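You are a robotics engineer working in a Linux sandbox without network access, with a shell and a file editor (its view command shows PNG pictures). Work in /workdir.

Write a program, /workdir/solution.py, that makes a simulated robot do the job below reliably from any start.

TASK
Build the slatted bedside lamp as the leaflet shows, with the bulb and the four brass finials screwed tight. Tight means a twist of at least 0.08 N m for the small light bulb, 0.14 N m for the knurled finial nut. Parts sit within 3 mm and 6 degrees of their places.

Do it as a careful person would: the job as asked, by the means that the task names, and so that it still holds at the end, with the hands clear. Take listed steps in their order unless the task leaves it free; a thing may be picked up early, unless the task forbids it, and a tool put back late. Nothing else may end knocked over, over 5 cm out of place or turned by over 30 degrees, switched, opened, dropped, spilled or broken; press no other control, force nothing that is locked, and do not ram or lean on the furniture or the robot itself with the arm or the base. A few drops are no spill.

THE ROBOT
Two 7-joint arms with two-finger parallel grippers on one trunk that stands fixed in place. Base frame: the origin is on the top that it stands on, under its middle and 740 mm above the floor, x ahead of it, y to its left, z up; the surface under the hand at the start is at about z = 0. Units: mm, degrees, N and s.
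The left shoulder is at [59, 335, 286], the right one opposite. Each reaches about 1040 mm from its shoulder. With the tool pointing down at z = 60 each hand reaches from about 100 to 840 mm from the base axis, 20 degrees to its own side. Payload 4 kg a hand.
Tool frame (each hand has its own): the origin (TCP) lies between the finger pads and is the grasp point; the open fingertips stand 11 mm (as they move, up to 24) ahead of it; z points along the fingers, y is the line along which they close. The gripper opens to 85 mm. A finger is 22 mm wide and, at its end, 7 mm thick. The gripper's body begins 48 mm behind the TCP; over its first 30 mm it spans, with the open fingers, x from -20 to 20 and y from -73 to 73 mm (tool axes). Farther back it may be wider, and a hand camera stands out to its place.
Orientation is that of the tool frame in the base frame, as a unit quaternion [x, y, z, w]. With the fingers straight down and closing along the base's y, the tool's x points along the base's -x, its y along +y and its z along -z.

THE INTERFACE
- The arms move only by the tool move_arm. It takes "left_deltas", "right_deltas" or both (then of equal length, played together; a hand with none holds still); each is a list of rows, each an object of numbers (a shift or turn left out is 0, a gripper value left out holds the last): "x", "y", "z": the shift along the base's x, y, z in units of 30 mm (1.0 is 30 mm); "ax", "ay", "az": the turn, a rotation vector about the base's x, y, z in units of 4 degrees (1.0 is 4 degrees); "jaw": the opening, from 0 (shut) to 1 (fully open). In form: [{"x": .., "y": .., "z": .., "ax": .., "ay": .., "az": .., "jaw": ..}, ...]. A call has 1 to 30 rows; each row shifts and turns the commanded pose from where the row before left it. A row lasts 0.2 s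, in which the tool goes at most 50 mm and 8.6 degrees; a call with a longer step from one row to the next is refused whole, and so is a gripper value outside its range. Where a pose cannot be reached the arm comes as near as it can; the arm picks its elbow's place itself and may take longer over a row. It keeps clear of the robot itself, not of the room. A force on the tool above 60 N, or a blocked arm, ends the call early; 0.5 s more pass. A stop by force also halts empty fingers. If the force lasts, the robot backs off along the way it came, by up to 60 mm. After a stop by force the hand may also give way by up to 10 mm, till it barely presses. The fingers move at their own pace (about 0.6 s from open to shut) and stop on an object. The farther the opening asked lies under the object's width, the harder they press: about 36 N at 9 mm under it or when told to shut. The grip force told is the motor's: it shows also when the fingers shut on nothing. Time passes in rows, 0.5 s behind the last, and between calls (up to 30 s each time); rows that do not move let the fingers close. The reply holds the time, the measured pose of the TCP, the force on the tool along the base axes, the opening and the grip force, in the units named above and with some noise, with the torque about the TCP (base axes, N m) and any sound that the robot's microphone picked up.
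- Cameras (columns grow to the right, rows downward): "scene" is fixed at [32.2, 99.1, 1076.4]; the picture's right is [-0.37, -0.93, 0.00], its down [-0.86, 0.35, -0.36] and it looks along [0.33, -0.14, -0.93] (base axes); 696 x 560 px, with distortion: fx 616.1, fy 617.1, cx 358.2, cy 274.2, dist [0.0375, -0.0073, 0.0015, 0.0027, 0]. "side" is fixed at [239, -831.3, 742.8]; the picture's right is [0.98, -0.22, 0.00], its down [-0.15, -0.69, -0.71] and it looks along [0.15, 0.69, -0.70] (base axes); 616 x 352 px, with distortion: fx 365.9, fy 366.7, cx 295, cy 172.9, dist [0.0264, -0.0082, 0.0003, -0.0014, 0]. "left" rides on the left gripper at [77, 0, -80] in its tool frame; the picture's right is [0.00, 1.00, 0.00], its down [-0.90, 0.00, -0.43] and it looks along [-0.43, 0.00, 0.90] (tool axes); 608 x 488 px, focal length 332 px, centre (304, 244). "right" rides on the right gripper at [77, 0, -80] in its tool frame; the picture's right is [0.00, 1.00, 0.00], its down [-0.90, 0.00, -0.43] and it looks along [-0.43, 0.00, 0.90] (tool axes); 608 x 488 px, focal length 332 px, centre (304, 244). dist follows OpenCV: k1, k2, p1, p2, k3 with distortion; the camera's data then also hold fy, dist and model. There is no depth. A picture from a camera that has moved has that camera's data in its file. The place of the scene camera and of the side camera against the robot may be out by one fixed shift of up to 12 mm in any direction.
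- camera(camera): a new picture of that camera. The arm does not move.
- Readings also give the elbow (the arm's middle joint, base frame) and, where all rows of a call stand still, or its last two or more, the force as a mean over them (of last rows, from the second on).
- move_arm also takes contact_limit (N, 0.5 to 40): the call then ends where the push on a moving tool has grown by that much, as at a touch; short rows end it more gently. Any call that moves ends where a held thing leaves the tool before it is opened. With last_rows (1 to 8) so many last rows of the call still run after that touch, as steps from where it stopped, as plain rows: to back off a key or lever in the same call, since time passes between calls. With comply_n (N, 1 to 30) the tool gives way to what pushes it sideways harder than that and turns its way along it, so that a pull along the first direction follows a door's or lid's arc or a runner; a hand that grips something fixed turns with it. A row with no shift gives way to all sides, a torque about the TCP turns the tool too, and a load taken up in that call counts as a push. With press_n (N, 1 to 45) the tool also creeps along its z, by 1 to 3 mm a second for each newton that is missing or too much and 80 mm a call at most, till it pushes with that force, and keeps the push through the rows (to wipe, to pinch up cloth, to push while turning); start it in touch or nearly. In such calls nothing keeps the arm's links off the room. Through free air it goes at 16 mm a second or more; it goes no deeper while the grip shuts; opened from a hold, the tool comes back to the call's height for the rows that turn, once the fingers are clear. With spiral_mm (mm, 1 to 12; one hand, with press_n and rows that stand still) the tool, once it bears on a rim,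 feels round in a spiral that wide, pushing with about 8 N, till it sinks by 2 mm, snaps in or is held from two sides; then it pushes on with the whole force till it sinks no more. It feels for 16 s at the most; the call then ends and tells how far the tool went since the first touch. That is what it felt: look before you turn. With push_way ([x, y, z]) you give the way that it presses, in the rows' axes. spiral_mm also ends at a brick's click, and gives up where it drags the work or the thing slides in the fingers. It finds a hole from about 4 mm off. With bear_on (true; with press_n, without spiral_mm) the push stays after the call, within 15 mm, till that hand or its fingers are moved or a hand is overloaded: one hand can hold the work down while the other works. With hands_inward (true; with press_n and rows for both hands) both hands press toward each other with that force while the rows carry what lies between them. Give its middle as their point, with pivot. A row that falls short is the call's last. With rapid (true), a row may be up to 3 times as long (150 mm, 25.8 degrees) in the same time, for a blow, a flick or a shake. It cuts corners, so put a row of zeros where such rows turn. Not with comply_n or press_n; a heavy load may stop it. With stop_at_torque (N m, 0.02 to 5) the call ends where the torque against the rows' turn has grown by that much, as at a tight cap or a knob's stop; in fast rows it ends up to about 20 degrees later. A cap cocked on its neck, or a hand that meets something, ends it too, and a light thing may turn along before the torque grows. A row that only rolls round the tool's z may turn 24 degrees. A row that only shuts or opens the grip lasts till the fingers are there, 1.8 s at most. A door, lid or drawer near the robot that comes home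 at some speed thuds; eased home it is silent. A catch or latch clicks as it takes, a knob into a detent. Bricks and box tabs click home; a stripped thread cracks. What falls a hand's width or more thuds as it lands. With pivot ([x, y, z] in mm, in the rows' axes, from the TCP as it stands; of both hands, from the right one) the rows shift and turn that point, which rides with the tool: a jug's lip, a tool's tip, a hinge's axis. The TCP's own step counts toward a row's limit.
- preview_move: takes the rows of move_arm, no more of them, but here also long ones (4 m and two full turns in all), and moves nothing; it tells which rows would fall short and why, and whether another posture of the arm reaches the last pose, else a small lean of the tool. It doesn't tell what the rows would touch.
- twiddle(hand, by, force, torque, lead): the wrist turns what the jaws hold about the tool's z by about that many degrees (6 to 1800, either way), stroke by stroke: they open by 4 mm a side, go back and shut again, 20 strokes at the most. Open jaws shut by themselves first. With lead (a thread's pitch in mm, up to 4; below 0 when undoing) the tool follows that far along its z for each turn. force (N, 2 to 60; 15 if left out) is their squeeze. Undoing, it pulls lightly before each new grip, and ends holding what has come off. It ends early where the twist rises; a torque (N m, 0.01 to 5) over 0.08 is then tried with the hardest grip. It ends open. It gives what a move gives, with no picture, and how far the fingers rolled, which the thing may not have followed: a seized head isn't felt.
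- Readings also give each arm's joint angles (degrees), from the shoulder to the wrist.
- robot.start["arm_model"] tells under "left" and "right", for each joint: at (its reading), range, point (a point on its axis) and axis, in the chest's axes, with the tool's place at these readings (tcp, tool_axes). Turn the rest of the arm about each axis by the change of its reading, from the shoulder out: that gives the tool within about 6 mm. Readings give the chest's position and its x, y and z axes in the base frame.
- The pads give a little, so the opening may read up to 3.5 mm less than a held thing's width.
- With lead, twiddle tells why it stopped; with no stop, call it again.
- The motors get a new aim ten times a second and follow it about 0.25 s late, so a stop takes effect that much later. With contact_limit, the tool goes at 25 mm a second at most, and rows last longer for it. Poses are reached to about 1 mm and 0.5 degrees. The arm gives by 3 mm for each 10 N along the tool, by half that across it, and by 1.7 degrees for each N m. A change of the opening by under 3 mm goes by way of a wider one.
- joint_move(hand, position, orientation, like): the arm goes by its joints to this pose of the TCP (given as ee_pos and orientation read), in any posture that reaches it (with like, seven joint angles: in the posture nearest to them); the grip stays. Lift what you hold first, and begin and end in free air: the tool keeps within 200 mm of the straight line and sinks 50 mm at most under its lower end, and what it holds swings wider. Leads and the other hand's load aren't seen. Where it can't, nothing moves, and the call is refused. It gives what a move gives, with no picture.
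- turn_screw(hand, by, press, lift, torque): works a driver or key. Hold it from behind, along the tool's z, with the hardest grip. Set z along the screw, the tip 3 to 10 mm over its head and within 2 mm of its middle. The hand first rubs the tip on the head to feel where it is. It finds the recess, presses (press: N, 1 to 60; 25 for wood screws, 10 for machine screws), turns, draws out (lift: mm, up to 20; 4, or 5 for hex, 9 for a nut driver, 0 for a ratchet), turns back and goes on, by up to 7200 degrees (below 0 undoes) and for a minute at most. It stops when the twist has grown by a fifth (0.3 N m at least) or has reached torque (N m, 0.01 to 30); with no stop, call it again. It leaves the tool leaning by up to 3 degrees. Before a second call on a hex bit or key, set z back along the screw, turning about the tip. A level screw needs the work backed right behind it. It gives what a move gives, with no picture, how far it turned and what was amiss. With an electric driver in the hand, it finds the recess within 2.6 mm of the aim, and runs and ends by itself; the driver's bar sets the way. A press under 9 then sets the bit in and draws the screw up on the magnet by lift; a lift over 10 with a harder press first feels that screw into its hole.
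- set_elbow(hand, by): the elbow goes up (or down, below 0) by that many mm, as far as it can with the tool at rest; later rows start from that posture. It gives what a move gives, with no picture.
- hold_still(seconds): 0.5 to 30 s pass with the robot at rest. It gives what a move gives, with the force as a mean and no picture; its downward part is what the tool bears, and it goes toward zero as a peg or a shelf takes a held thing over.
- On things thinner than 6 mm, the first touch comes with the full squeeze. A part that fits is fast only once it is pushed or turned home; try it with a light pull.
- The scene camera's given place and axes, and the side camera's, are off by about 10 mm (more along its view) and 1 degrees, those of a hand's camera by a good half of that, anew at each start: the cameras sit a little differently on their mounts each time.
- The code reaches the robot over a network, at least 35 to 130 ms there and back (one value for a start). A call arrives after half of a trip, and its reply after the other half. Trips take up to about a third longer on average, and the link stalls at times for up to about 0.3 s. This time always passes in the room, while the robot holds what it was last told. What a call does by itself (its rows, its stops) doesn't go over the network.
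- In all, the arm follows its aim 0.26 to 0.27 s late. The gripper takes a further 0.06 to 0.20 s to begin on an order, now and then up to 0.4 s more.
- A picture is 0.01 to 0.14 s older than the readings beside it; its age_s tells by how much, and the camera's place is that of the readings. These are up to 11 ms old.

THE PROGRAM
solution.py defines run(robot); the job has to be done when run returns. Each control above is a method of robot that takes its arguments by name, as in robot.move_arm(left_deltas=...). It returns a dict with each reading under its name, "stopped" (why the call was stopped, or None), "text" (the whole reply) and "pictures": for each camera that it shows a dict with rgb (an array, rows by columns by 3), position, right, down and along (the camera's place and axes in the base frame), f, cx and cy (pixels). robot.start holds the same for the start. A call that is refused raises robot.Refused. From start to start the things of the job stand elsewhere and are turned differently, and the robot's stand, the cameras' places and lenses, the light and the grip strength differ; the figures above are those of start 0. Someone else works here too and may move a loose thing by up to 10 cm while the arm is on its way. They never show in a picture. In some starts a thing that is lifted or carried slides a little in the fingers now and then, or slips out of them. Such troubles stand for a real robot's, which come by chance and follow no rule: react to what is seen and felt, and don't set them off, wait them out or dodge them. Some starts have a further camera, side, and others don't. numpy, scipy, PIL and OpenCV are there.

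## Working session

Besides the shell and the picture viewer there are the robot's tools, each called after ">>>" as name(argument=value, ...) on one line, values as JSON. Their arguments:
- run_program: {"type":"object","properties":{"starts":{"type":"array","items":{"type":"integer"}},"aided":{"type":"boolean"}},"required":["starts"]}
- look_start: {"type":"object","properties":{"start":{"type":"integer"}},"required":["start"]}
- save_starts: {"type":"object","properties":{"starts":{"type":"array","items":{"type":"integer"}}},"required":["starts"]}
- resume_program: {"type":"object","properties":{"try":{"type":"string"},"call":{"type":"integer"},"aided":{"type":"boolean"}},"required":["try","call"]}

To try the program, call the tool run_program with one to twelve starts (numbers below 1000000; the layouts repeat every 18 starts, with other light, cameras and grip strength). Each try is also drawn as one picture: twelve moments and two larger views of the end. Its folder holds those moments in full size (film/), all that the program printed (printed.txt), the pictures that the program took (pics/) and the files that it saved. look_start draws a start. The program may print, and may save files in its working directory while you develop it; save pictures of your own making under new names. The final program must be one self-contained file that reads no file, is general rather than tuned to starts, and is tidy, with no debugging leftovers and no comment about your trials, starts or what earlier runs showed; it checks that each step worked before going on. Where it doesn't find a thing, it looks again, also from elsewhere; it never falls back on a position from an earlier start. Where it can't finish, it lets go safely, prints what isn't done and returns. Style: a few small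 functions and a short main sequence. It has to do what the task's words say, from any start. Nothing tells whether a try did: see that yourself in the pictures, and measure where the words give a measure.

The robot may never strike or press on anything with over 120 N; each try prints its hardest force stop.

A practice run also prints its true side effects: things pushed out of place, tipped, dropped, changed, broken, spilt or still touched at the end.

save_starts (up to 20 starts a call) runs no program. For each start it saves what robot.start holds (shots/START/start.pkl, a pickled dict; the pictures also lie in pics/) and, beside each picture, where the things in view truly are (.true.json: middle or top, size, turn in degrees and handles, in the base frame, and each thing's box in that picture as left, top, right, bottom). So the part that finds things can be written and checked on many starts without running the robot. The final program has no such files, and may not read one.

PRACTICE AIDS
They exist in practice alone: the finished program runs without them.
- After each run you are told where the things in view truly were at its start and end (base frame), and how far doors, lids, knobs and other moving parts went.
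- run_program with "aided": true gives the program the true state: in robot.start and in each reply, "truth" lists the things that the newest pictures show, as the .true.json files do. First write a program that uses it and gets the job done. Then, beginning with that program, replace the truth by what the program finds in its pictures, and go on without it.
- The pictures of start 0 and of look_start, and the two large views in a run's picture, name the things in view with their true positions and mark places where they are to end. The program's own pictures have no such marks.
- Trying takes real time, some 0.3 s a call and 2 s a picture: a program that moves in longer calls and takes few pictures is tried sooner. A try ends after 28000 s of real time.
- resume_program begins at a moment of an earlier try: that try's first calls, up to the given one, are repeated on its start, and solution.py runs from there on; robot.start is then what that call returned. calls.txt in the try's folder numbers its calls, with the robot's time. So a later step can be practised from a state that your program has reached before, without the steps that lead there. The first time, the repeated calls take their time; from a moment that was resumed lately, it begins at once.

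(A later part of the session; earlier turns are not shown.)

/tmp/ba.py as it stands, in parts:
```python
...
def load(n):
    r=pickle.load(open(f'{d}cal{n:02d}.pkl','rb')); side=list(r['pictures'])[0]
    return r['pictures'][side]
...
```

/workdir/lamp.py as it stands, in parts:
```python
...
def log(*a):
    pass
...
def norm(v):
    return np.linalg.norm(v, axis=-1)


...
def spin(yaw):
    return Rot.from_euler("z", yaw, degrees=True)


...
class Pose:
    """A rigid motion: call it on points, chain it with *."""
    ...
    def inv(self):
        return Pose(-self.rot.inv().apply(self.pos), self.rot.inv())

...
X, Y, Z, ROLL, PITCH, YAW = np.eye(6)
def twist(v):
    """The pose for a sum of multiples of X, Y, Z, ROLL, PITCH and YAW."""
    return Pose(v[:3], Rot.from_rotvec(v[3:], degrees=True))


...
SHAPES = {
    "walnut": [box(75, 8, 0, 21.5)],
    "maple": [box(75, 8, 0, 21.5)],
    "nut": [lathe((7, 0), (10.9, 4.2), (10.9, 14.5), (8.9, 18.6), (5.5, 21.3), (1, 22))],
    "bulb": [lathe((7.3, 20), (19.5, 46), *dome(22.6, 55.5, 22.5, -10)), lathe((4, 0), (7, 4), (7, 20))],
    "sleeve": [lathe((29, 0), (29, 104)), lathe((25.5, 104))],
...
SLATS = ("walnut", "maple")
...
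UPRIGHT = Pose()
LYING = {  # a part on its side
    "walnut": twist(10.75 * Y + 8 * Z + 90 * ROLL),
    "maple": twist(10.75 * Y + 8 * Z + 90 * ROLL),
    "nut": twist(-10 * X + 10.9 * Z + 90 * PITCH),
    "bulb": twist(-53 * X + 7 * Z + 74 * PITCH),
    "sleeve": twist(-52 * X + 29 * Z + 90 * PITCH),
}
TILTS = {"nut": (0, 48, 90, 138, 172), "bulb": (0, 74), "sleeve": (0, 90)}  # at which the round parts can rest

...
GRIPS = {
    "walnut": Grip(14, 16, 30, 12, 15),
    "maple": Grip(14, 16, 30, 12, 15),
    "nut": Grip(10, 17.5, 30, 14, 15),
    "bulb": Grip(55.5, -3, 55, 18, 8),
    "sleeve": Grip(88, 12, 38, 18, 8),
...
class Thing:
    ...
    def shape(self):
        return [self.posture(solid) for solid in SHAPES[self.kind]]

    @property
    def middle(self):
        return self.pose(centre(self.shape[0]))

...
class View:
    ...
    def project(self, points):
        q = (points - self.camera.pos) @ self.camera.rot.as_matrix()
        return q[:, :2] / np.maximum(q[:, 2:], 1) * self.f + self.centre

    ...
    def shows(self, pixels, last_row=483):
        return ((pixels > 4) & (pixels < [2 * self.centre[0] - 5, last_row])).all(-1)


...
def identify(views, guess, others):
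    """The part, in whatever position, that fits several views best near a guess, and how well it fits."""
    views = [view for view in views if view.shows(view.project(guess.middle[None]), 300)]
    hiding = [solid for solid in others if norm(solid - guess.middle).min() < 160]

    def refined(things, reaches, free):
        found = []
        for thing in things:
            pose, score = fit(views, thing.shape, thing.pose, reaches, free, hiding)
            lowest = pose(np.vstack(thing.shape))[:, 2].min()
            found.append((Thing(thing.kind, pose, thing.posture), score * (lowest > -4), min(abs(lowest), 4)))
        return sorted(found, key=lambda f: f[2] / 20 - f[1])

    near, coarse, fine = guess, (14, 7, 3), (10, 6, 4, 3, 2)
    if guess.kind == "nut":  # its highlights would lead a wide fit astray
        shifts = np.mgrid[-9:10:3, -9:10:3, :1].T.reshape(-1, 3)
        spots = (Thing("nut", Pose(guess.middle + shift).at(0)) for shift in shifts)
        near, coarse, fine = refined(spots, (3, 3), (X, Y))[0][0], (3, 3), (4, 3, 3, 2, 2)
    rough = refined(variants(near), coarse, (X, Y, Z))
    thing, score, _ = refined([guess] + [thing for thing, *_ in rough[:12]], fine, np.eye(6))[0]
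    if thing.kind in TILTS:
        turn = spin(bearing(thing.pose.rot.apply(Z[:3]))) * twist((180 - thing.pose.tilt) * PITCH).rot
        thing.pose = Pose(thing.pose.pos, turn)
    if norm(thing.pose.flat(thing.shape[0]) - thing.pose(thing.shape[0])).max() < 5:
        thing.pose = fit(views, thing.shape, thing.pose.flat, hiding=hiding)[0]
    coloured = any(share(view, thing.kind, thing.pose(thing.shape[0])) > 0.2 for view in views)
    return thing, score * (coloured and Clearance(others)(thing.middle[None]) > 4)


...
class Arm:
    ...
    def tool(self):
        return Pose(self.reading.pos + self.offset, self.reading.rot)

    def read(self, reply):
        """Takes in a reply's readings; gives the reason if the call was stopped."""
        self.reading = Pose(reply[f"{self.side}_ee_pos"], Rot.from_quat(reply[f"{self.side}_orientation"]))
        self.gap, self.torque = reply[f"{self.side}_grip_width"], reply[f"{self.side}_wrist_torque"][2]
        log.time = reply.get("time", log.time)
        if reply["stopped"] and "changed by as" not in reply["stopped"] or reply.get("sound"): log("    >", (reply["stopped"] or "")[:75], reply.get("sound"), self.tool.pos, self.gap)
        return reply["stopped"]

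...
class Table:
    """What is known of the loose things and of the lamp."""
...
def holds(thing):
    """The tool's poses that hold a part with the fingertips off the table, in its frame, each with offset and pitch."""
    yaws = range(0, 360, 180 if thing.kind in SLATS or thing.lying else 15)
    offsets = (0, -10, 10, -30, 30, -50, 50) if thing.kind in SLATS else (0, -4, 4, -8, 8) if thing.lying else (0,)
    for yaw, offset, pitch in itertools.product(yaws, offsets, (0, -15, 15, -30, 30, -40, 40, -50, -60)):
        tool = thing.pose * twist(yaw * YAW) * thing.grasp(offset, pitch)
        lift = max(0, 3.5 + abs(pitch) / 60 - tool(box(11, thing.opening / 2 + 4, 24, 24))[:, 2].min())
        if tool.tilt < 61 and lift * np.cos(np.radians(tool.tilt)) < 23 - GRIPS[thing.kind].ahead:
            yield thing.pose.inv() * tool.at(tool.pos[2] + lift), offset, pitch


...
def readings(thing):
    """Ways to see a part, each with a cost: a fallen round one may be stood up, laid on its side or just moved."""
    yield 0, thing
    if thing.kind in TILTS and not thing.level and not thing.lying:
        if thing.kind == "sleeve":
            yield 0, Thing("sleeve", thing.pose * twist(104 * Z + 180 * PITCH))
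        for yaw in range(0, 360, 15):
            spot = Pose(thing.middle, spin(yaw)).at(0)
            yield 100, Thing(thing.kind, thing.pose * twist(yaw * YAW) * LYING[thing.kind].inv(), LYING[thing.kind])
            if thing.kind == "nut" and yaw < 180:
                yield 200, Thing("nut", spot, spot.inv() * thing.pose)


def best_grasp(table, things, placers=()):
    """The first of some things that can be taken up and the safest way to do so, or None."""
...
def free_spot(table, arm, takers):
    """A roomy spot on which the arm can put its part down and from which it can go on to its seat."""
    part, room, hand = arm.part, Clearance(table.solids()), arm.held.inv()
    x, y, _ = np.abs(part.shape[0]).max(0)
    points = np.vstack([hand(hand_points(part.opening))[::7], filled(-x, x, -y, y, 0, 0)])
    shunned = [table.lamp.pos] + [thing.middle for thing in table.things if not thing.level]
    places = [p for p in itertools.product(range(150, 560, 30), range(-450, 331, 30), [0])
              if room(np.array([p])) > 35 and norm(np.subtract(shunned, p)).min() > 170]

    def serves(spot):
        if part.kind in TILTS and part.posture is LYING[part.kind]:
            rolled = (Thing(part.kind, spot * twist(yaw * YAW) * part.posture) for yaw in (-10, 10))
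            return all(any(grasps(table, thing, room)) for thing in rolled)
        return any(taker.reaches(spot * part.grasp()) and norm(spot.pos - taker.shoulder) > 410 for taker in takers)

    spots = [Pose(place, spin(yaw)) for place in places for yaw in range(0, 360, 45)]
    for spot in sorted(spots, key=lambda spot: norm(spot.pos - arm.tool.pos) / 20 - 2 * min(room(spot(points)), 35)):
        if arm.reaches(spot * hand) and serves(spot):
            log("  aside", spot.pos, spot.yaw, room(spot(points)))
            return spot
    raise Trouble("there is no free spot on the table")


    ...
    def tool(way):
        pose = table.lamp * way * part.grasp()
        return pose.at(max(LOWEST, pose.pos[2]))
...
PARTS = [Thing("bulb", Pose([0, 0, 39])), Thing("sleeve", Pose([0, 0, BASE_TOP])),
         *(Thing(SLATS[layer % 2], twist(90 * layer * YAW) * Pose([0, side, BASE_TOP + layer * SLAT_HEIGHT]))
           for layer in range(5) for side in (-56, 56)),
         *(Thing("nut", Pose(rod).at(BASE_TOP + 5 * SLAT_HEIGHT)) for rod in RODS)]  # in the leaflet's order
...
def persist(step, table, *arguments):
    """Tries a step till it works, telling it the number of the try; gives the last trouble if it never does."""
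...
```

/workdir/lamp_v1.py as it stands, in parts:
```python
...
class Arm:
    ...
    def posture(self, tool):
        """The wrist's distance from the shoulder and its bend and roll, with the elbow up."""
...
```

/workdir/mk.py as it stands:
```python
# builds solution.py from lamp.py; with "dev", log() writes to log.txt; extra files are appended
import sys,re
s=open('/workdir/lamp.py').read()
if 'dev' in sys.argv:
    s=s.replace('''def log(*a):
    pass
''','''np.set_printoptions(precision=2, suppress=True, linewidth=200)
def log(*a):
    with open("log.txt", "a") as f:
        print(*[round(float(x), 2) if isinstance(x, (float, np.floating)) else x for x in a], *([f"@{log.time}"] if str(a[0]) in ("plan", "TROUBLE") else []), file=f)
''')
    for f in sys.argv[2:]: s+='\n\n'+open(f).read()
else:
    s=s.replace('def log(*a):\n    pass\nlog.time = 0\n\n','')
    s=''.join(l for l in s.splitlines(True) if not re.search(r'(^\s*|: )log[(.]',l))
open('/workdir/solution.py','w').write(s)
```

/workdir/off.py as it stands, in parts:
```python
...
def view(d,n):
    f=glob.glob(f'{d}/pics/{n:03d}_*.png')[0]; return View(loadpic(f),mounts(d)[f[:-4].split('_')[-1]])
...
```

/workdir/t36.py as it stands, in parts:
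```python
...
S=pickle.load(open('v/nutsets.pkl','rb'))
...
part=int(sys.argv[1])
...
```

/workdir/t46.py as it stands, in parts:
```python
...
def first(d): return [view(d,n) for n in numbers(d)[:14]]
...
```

View /workdir/v/miss474.png

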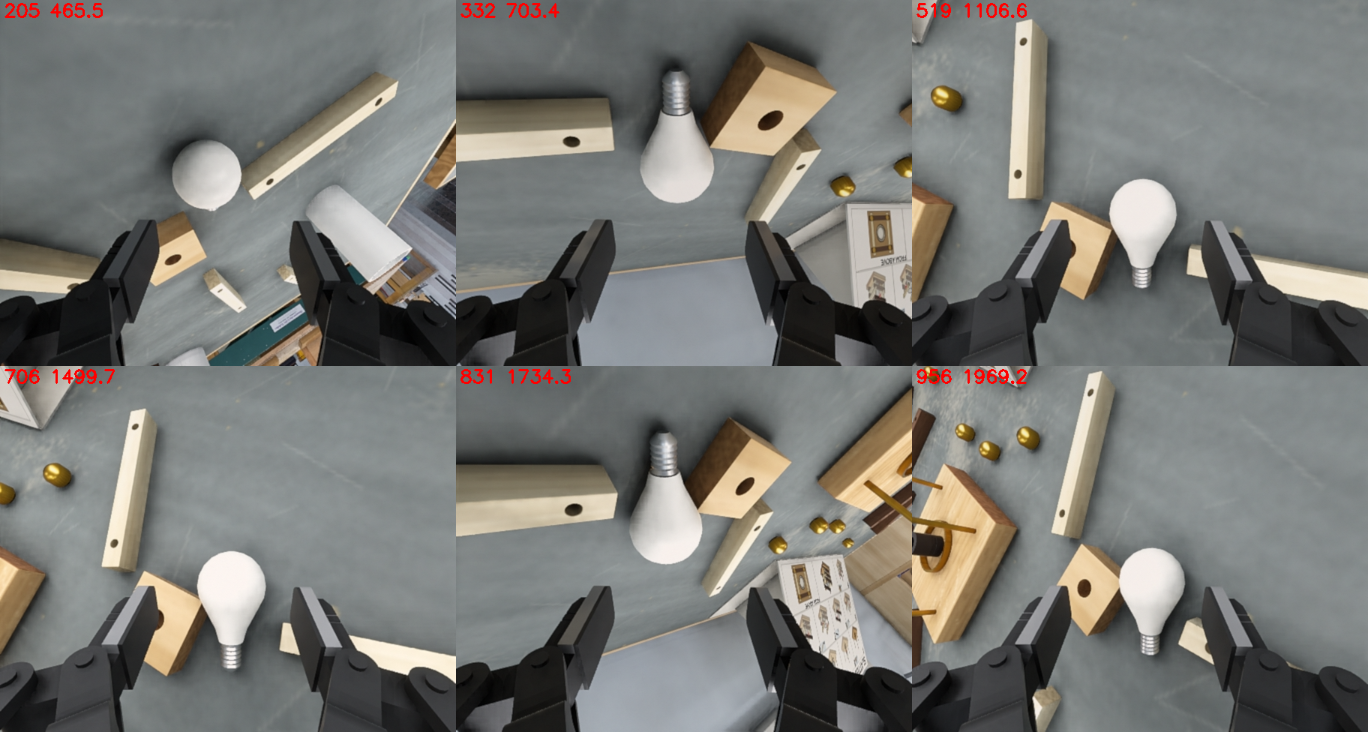

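View /workdir/v/miss475.png

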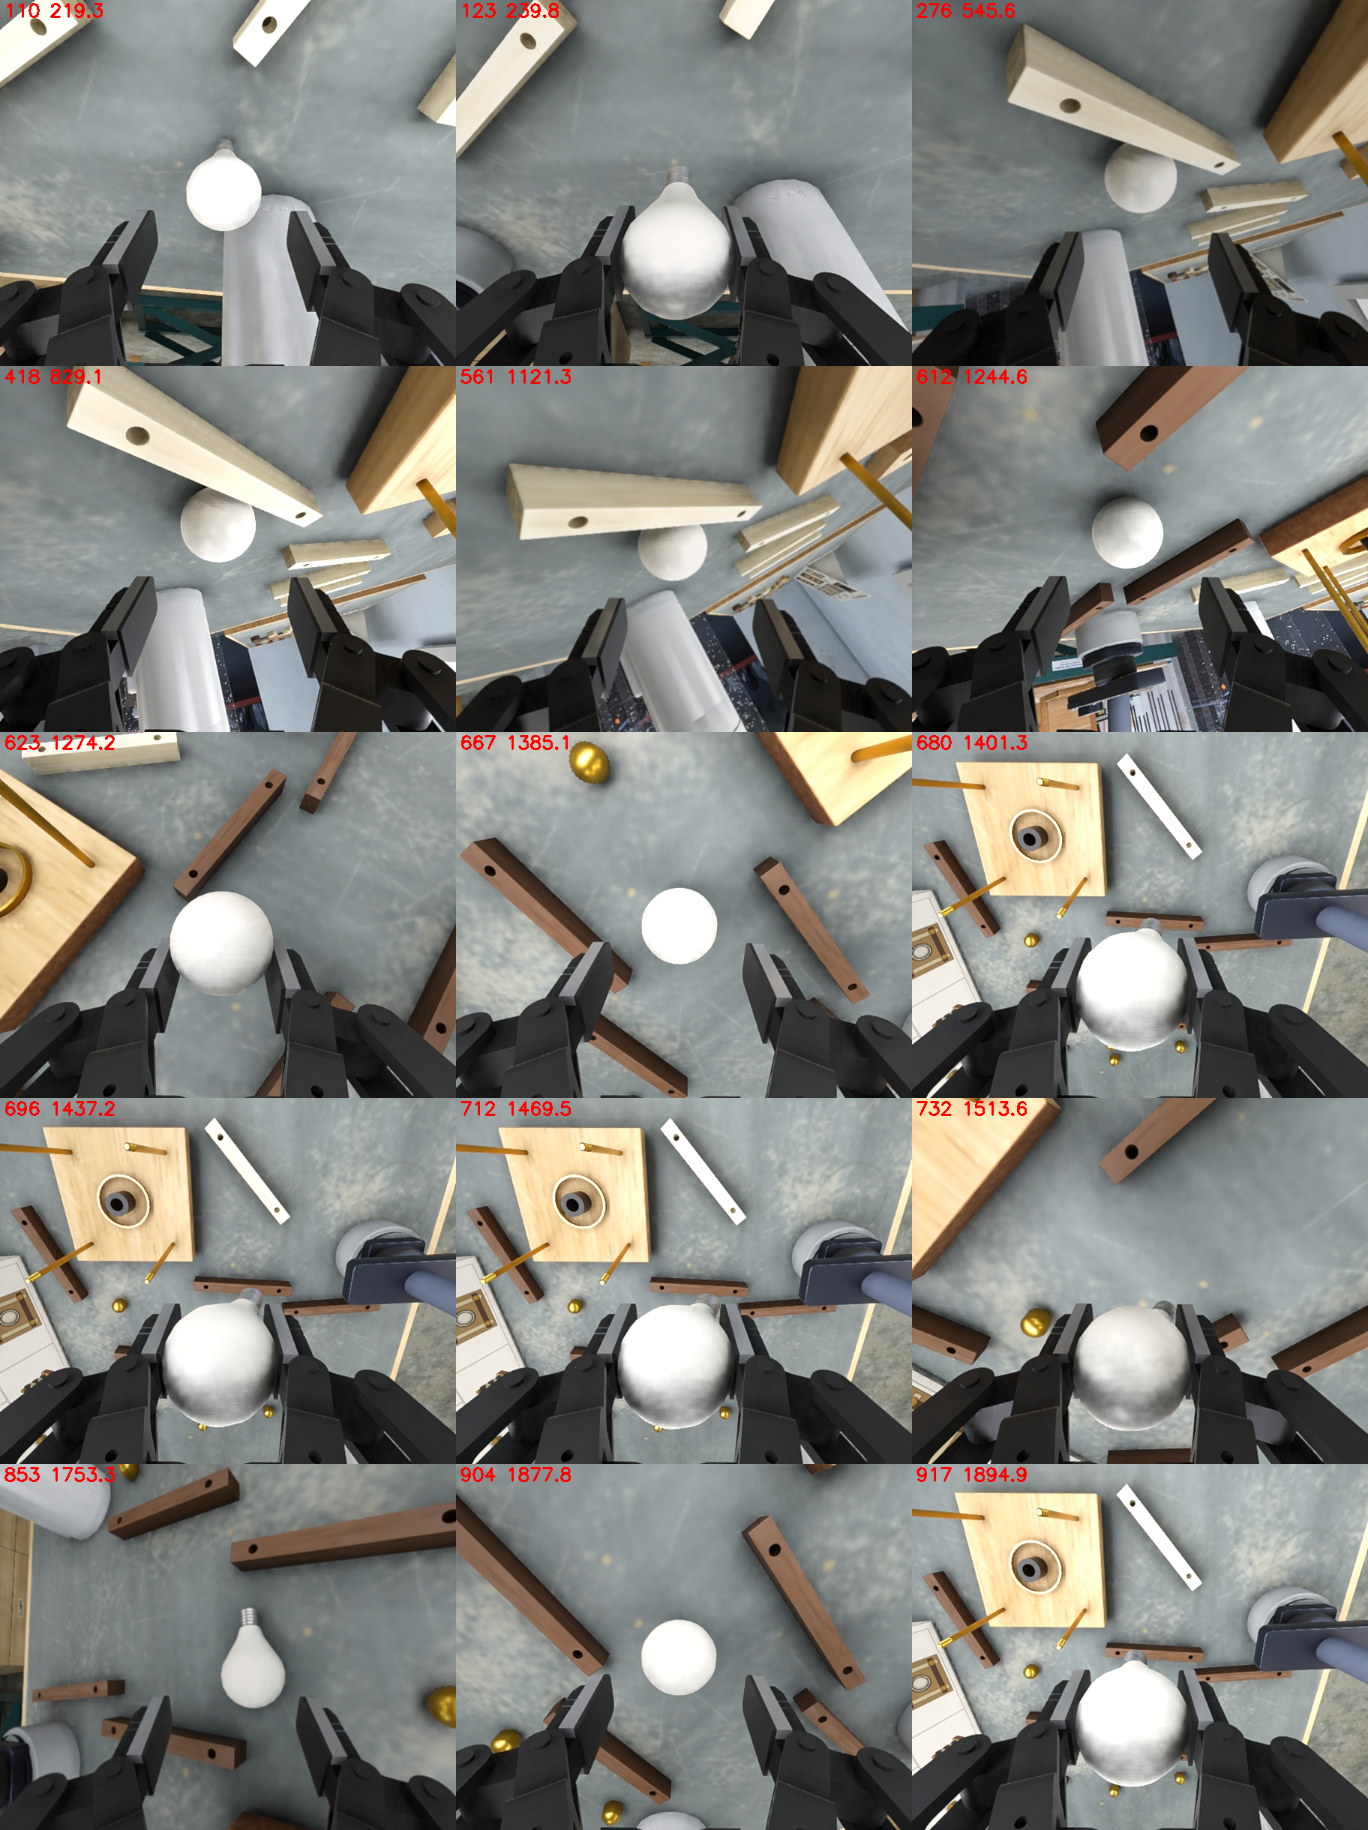

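```bash
cd /workdir && python - <<'EOF'
s=open('lamp_v10.py').read()
def rep(a,b):
    global s
    assert s.count(a)==1,(s.count(a),a)
    s=s.replace(a,b)
rep('''TILTS = {"nut"''','''BY_CAP = twist(44 * X) * LYING["bulb"]  # a bulb on its side, to be held by its cap
TILTS = {"nut"''')
rep('''        return [self.posture(solid) for solid in SHAPES[self.kind]]
''','''        """Its solids, the one to be held first."""
        return [self.posture(solid) for solid in SHAPES[self.kind][::-1 if self.posture is BY_CAP else 1]]
''')
rep('''    views = [view for view in views if view.shows(view.project(guess.middle[None]), 300)]
''','''    if guess.kind in TILTS:
        guess = Thing(guess.kind, guess.pose * guess.posture)
    views = [view for view in views if view.shows(view.project(guess.middle[None]), 300)]
''')
rep('''        if tool.tilt < 61 and lift * np.cos(np.radians(tool.tilt)) < 23 - GRIPS[thing.kind].ahead:
''','''        off = tool.rot.inv().apply([0, 0, -lift]) + [0, 0, GRIPS[thing.kind].ahead]  # the contact, seen from the TCP
        on_pads = off[2] < 17 and norm(off[:2]) < 7 if thing.kind == "bulb" else off[2] < 23
        if tool.tilt < 61 and on_pads:
''')
rep('''            if thing.kind == "nut" and yaw < 180:
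''','''            if thing.kind == "bulb":
                yield 200, Thing("bulb", thing.pose * twist(yaw * YAW) * BY_CAP.inv(), BY_CAP)
            if thing.kind == "nut" and yaw < 180:
''')
rep('''    x, y, _ = np.abs(part.shape[0]).max(0)
''','''    x, y, _ = np.abs(np.vstack(part.shape)).max(0)
''')
rep('''        if part.kind in TILTS and part.posture is LYING[part.kind]:
''','''        if part.kind in TILTS and part.posture in (LYING[part.kind], BY_CAP):
''')
open('lamp.py','w').write(s)
EOF
cat > only_bulb.py <<'EOF'
def run(robot):
    table = Table(robot)
    print(persist(attempt, table, PARTS[0]))
EOF
python mk.py dev only_bulb.py && cat > t_cap.py <<'EOF'
import pickle,glob,time,numpy as np
import solution as S
from solution import *
S.log=lambda *a: print(*a)
S.log.time=0
class R: pass
r=R(); r.start=pickle.load(open(glob.glob('shots/*/start.pkl')[0],'rb'))
t=Table(r); t.lamp=Pose([368,-228,0],spin(-179)); t.fixed=[Thing("robot",UPRIGHT)]
ax=np.array([np.cos(np.radians(10)),np.sin(np.radians(10)),0])
b=Thing("bulb",Pose([499,-500,0]+ax*15,spin(10))*LYING["bulb"])
t.things=[b,Thing("block",Pose([500,-443,0],spin(-18))),Thing("maple",Pose([519,-592,0],spin(-75))),Thing("maple",Pose([556,-355,0],spin(-157)))]
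t0=time.time(); p=best_grasp(t,[b],t.arms); print(time.time()-t0, b.posture is BY_CAP, b.width, b.middle)
th,arm,hold,d=p; tool=th.pose*hold; print(tool.pos,tool.tilt, tool.inv()(b.middle))
arm.part=b; arm.held=hold.inv(); arm.reading=tool
t.things.remove(b); t0=time.time(); sp=free_spot(t,arm,t.arms); print(time.time()-t0, sp.pos, sp.yaw)
EOF
timeout 60 python t_cap.py; sed -n 320,332p runs/053_start474/calls.txt | tr '\n' ';'
```

```text
plan bulbL [ 471. -505.] right -170 False 279 [-8.  0. 28.] 0 13.945801
1.1140806674957275 True 14.0 [ 471.45 -504.86   10.31]
[ 462.56 -506.42   27.5 ] 0.0 [ 9.03  0.   17.19]
  aside [ 390. -450.    0.] -90.00000000000001 48.705
0.37641239166259766 [ 390. -450.    0.] -90.00000000000001
320 667.3 s joint_move;321 672.9 s move_arm;322 673.8 s move_arm;323 673.9 s camera;324 678.2 s move_arm;325 679.4 s move_arm;326 691.8 s joint_move;327 698.4 s move_arm;328 699.3 s move_arm;329 699.4 s camera;330 702.5 s move_arm;331 703.3 s move_arm;332 703.4 s camera;
```

```bash
cd /workdir && python - <<'EOF'
s=open('lamp.py').read()
def rep(a,b):
    global s
    assert s.count(a)==1,(s.count(a),a)
    s=s.replace(a,b)
rep('twist(44 * X)','twist(48 * X)')
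rep('''    offsets = (0, -10, 10, -30, 30, -50, 50) if thing.kind in SLATS else (0, -4, 4, -8, 8) if thing.lying else (0,)
''','''    sideways = thing.lying and thing.posture is not BY_CAP
    offsets = (0, -10, 10, -30, 30, -50, 50) if thing.kind in SLATS else (0, -4, 4, -8, 8) if sideways else (0,)
''')
open('lamp.py','w').write(s)
EOF
python mk.py dev only_bulb.py && timeout 60 python t_cap.py
```

```text
plan bulbL [ 471. -505.] right -170 False 286 [ 0.  0. 28.] 0 9.8379
0.9751996994018555 True 14.0 [ 471.45 -504.86   10.31]
[ 466.5  -505.73   27.5 ] 0.0 [ 5.03  0.   17.19]
  aside [ 390. -450.    0.] -90.00000000000001 45.84
0.46840786933898926 [ 390. -450.    0.] -90.00000000000001
```

>>> resume_program(try="053_start474", call=325)

```text
start 474: the program ran to its end; ended at 2435 s after 733 calls; force stops 0; side effects: none; picture: runs/054_start474/film.png
truly, at the start (base frame, mm): lamp base middle [368.0, -228.0, 75.0], turned -179.0 degrees; frosted sleeve middle [375.0, -636.0, 52.0], turned -154.0 degrees; walnut slat middle [214.0, 218.0, 11.0], turned -142.0 degrees; walnut slat middle [428.0, 155.0, 11.0], turned -137.0 degrees; maple slat middle [519.0, -592.0, 11.0], turned -75.0 degrees; maple slat middle [556.0, -355.0, 11.0], turned -157.0 degrees; walnut slat middle [399.0, 44.0, 11.0], turned 178.0 degrees; walnut slat middle [269.0, -13.0, 11.0], turned 2.0 degrees; maple slat middle [294.0, -469.0, 11.0], turned -172.0 degrees; maple slat middle [168.0, -601.0, 11.0], turned -155.0 degrees; walnut slat middle [229.0, -67.0, 11.0], turned 8.0 degrees; walnut slat middle [187.0, -250.0, 11.0], turned 46.0 degrees; small light bulb middle [548.0, -452.0, 39.0], turned -47.0 degrees; knurled finial nut middle [494.0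, -114.0, 11.0], turned -10.0 degrees; knurled finial nut middle [540.0, -258.0, 11.0], turned -161.0 degrees; knurled finial nut middle [531.0, 99.0, 11.0], turned -46.0 degrees
truly, at the end (base frame, mm): lamp base middle [368.0, -228.0, 75.0], turned -179.0 degrees; frosted sleeve middle [375.0, -636.0, 52.0], turned -154.0 degrees; walnut slat middle [214.0, 218.0, 11.0], turned -142.0 degrees; walnut slat middle [428.0, 155.0, 11.0], turned -137.0 degrees; maple slat middle [519.0, -592.0, 11.0], turned -75.0 degrees; maple slat middle [556.0, -355.0, 11.0], turned -157.0 degrees; walnut slat middle [399.0, 44.0, 11.0], turned 178.0 degrees; walnut slat middle [269.0, -13.0, 11.0], turned 2.0 degrees; maple slat middle [294.0, -469.0, 11.0], turned -172.0 degrees; maple slat middle [168.0, -601.0, 11.0], turned -155.0 degrees; walnut slat middle [229.0, -67.0, 11.0], turned 8.0 degrees; walnut slat middle [187.0, -250.0, 11.0], turned 46.0 degrees; small light bulb middle [368.0, -228.0, 78.0], turned 108.0 degrees; knurled finial nut middle [494.0, -114.0, 11.0], turned -10.0 degrees; knurled finial nut middle [540.0, -258.0, 11.0], turned -161.0 degrees; knurled finial nut middle [531.0, 99.0, 11.0], turned -46.0 degrees
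A step failed, as the fingers missed the bulb.
A step failed, as the fingers missed the bulb.
A step failed, as no suitable part is in sight and in reach.
None
```

```bash
cd /workdir; cat $(ls -d runs/*_start474 | tail -1)/log.txt | cut -c1-200
```

```text
mount [ 4.34  2.82  3.92  0.29  0.02 -0.12] 88 0.11
mount [ 3.07  3.01  3.08  0.32 -0.47 -0.51] 88 0.15
grain 1.72 2.59
leaflet 157.82 [585.  27.   0.] 0.0
survey [ 367.63 -227.59    0.  ] 1.04 15 ['bulb', 'maple']
  search bulb [ 509. -480.   20.]0.77 [ 522. -561.   24.]0.36 [ 510. -480.   20.]0.79 [433. -86.  41.]0.15 [ 402. -100.   22.]0.00
  inspect bulb [ 510. -480.   20.] 6 False [ 509. -480.   20.] 73 0.72
  search maple [ 522. -594.   13.]0.76 [429. -83. 113.]0.17 [409. -90. 148.]0.18
  inspect maple [ 522. -594.   13.] 6 False [ 518. -592.   11.] 0 0.92
plan bulbLT [ 509. -481.] right 25 False 219 [10.  3. 38.] 35 11.46 @964.9
  seen False [ 0.41 -0.14] -1.11 0.75
  seen False [0.15 0.1 ] -1.14 0.72
  at [-1.01  0.42  0.07]
  gap 39.6
TROUBLE the fingers missed the bulb @1002.9
survey [ 367.63 -227.59    0.  ] 1.04 16 ['bulb']
  inspect maple [ 519. -592.   11.] 6 False [ 518. -592.   11.] 0 0.92
  check 6 [ 0.14  0.15 13.02] 0.34
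  search bulb [ 512. -476.   18.]0.64 [444. -86.  35.]0.16
  inspect bulb [ 512. -476.   18.] 6 False [ 510. -483.   19.] 73 0.72
plan bulbLT [ 510. -484.] right -157 False 214 [10.  3. 39.] 34 14.33 @1348.1
  seen False [ 0.27 -0.28] -0.82 0.68
  seen False [-0.12 -0.51] -1.01 0.71
  at [-0.21 -0.23  0.26]
  gap 40.1
TROUBLE the fingers missed the bulb @1375.4
survey [ 367.63 -227.59    0.  ] 1.04 17 []
  inspect maple [ 518. -592.   11.] 6 False [ 518. -592.   11.] 0 0.93
  inspect bulb [ 509. -489.   49.] 6 False [ 509. -481.   19.] 73 0.72
plan bulbLT [ 508. -482.] right -154 False 252 [ 9.  3. 39.] 22 5.73 @1667.6
  seen False [ 0.28 -0.14] -1.04 0.73
  seen False [ 0.19 -0.35] -1.04 0.77
  at [-0.3   0.43  0.46]
  aside [240.  90.   0.] 45.0 40.11
  slide 43.6 [-0.    0.    0.07] 0.0 0.51 [-0.49  0.1  -0.  ]
  lower -6 -0.3
  inspect bulb [236.  86.  22.] 5 False [224.  84.  19.] 72 0.0
TROUBLE no suitable part is in sight and in reach @1798.1
survey [ 367.63 -227.59    0.  ] 1.04 16 ['bulb']
  inspect maple [ 518. -592.   11.] 6 False [ 518. -592.   11.] 0 0.92
  check 6 [ 0.07  0.15 13.09] 0.35
  search bulb [254.  56.  21.]0.78 [783. 623.  49.]0.00 [762. 222.  27.]0.29 [771. 610.  49.]0.00 [793. 621.  49.]0.00 [707. 516.  26.]0.00
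  inspect bulb [254.  56.  21.] 5 False [254.  55.  20.] 73 0.75
plan bulbT [254.  55.] left -164 False 114 [-9. -0. 57.] 33 14.33 @2151.8
  seen False [0.14 0.  ] 0.0 0.89
  seen False [ 0.03 -0.01] 0.0 0.96
  at [ 0.44  0.44 -0.31]
  aside [270.  90.   0.] 45.0 39.84
  slide 43.6 [-0.    0.   -0.91] 0.0 0.45 [-0.77 -1.09 -0.35]
  lower -6 -0.2
  inspect bulb [269.  90.  49.] 5 False [269.  90.  49.] 0 0.73
plan bulb [269.  90.] left -223 True 7 [ 0.  0. 52.] 0 147.84 @2268.1
  seen True [0.4  0.15] -0.42 1.0
  seen True [-0.1  -0.07] 0.09 0.89
  at [1.22 0.44 0.35]
  held 42.7 [-0.19  0.1 ] 0.0 0.61
  lamp [ 368.42 -228.64] 1.09 0.92
  slide 42.7 [-0.    0.   -0.45] 0.0 0.69 [-0.03 -1.26  0.11]
  lined [0.11 0.71] [ 0.42  0.01 -0.45] 59.05
  lower 43 55.6
  push 55.65
    > stopped in row 3 (left hand): it sank and bears again, or is held from two  None [ 367.97 -229.86   98.21] 42.7
  spiral 45.46
  in [-1.35  1.75] -269
  pressed 45.46
  twiddle 870.0 40.7 63.4
    > the twist at the wrist rose to the torque asked for None [ 368.27 -229.26   93.01] 63.8
  twiddle 193.0 40.3 63.8
    turn 0.16
    turn 0.12
  lamp [ 368.38 -228.87] 1.15 0.88
  check 1 [-0.02 -0.2  -0.27] 1.0
```

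```bash
cd /workdir && cp lamp.py lamp_v11_unproven.py && cp lamp_v10.py lamp.py && cp final_v10.py solution.py && md5sum solution.py runs/053_start468/solution.py runs/053_start485/solution.py && python -c "import solution; print('imports')" && grep -c "^def run" solution.py && grep -nE "open\(|log\.txt|truth" solution.py; tail -12 solution.py; grep -c slipped runs/053_start*/printed.txt
```

```text
b36dda1a720aa650c8cd233a746c8372  solution.py
b36dda1a720aa650c8cd233a746c8372  runs/053_start468/solution.py
b36dda1a720aa650c8cd233a746c8372  runs/053_start485/solution.py
imports
1


def run(robot):
    table = Table(robot)
    for part in PARTS:
        reason = persist(attempt, table, part)
        if reason:
            print(f"Stopped, as {reason}. Not mounted:", ", ".join(p.kind for p in PARTS[len(table.built):]))
            break
        table.built.append(part)
    if persist(withdraw, table):
        print("The hands could not be taken clear.")
runs/053_start468/printed.txt:0
runs/053_start469/printed.txt:1
runs/053_start470/printed.txt:2
runs/053_start471/printed.txt:0
runs/053_start472/printed.txt:1
runs/053_start473/printed.txt:0
runs/053_start474/printed.txt:1
runs/053_start475/printed.txt:0
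runs/053_start482/printed.txt:0
runs/053_start483/printed.txt:0
runs/053_start484/printed.txt:1
runs/053_start485/printed.txt:1
```

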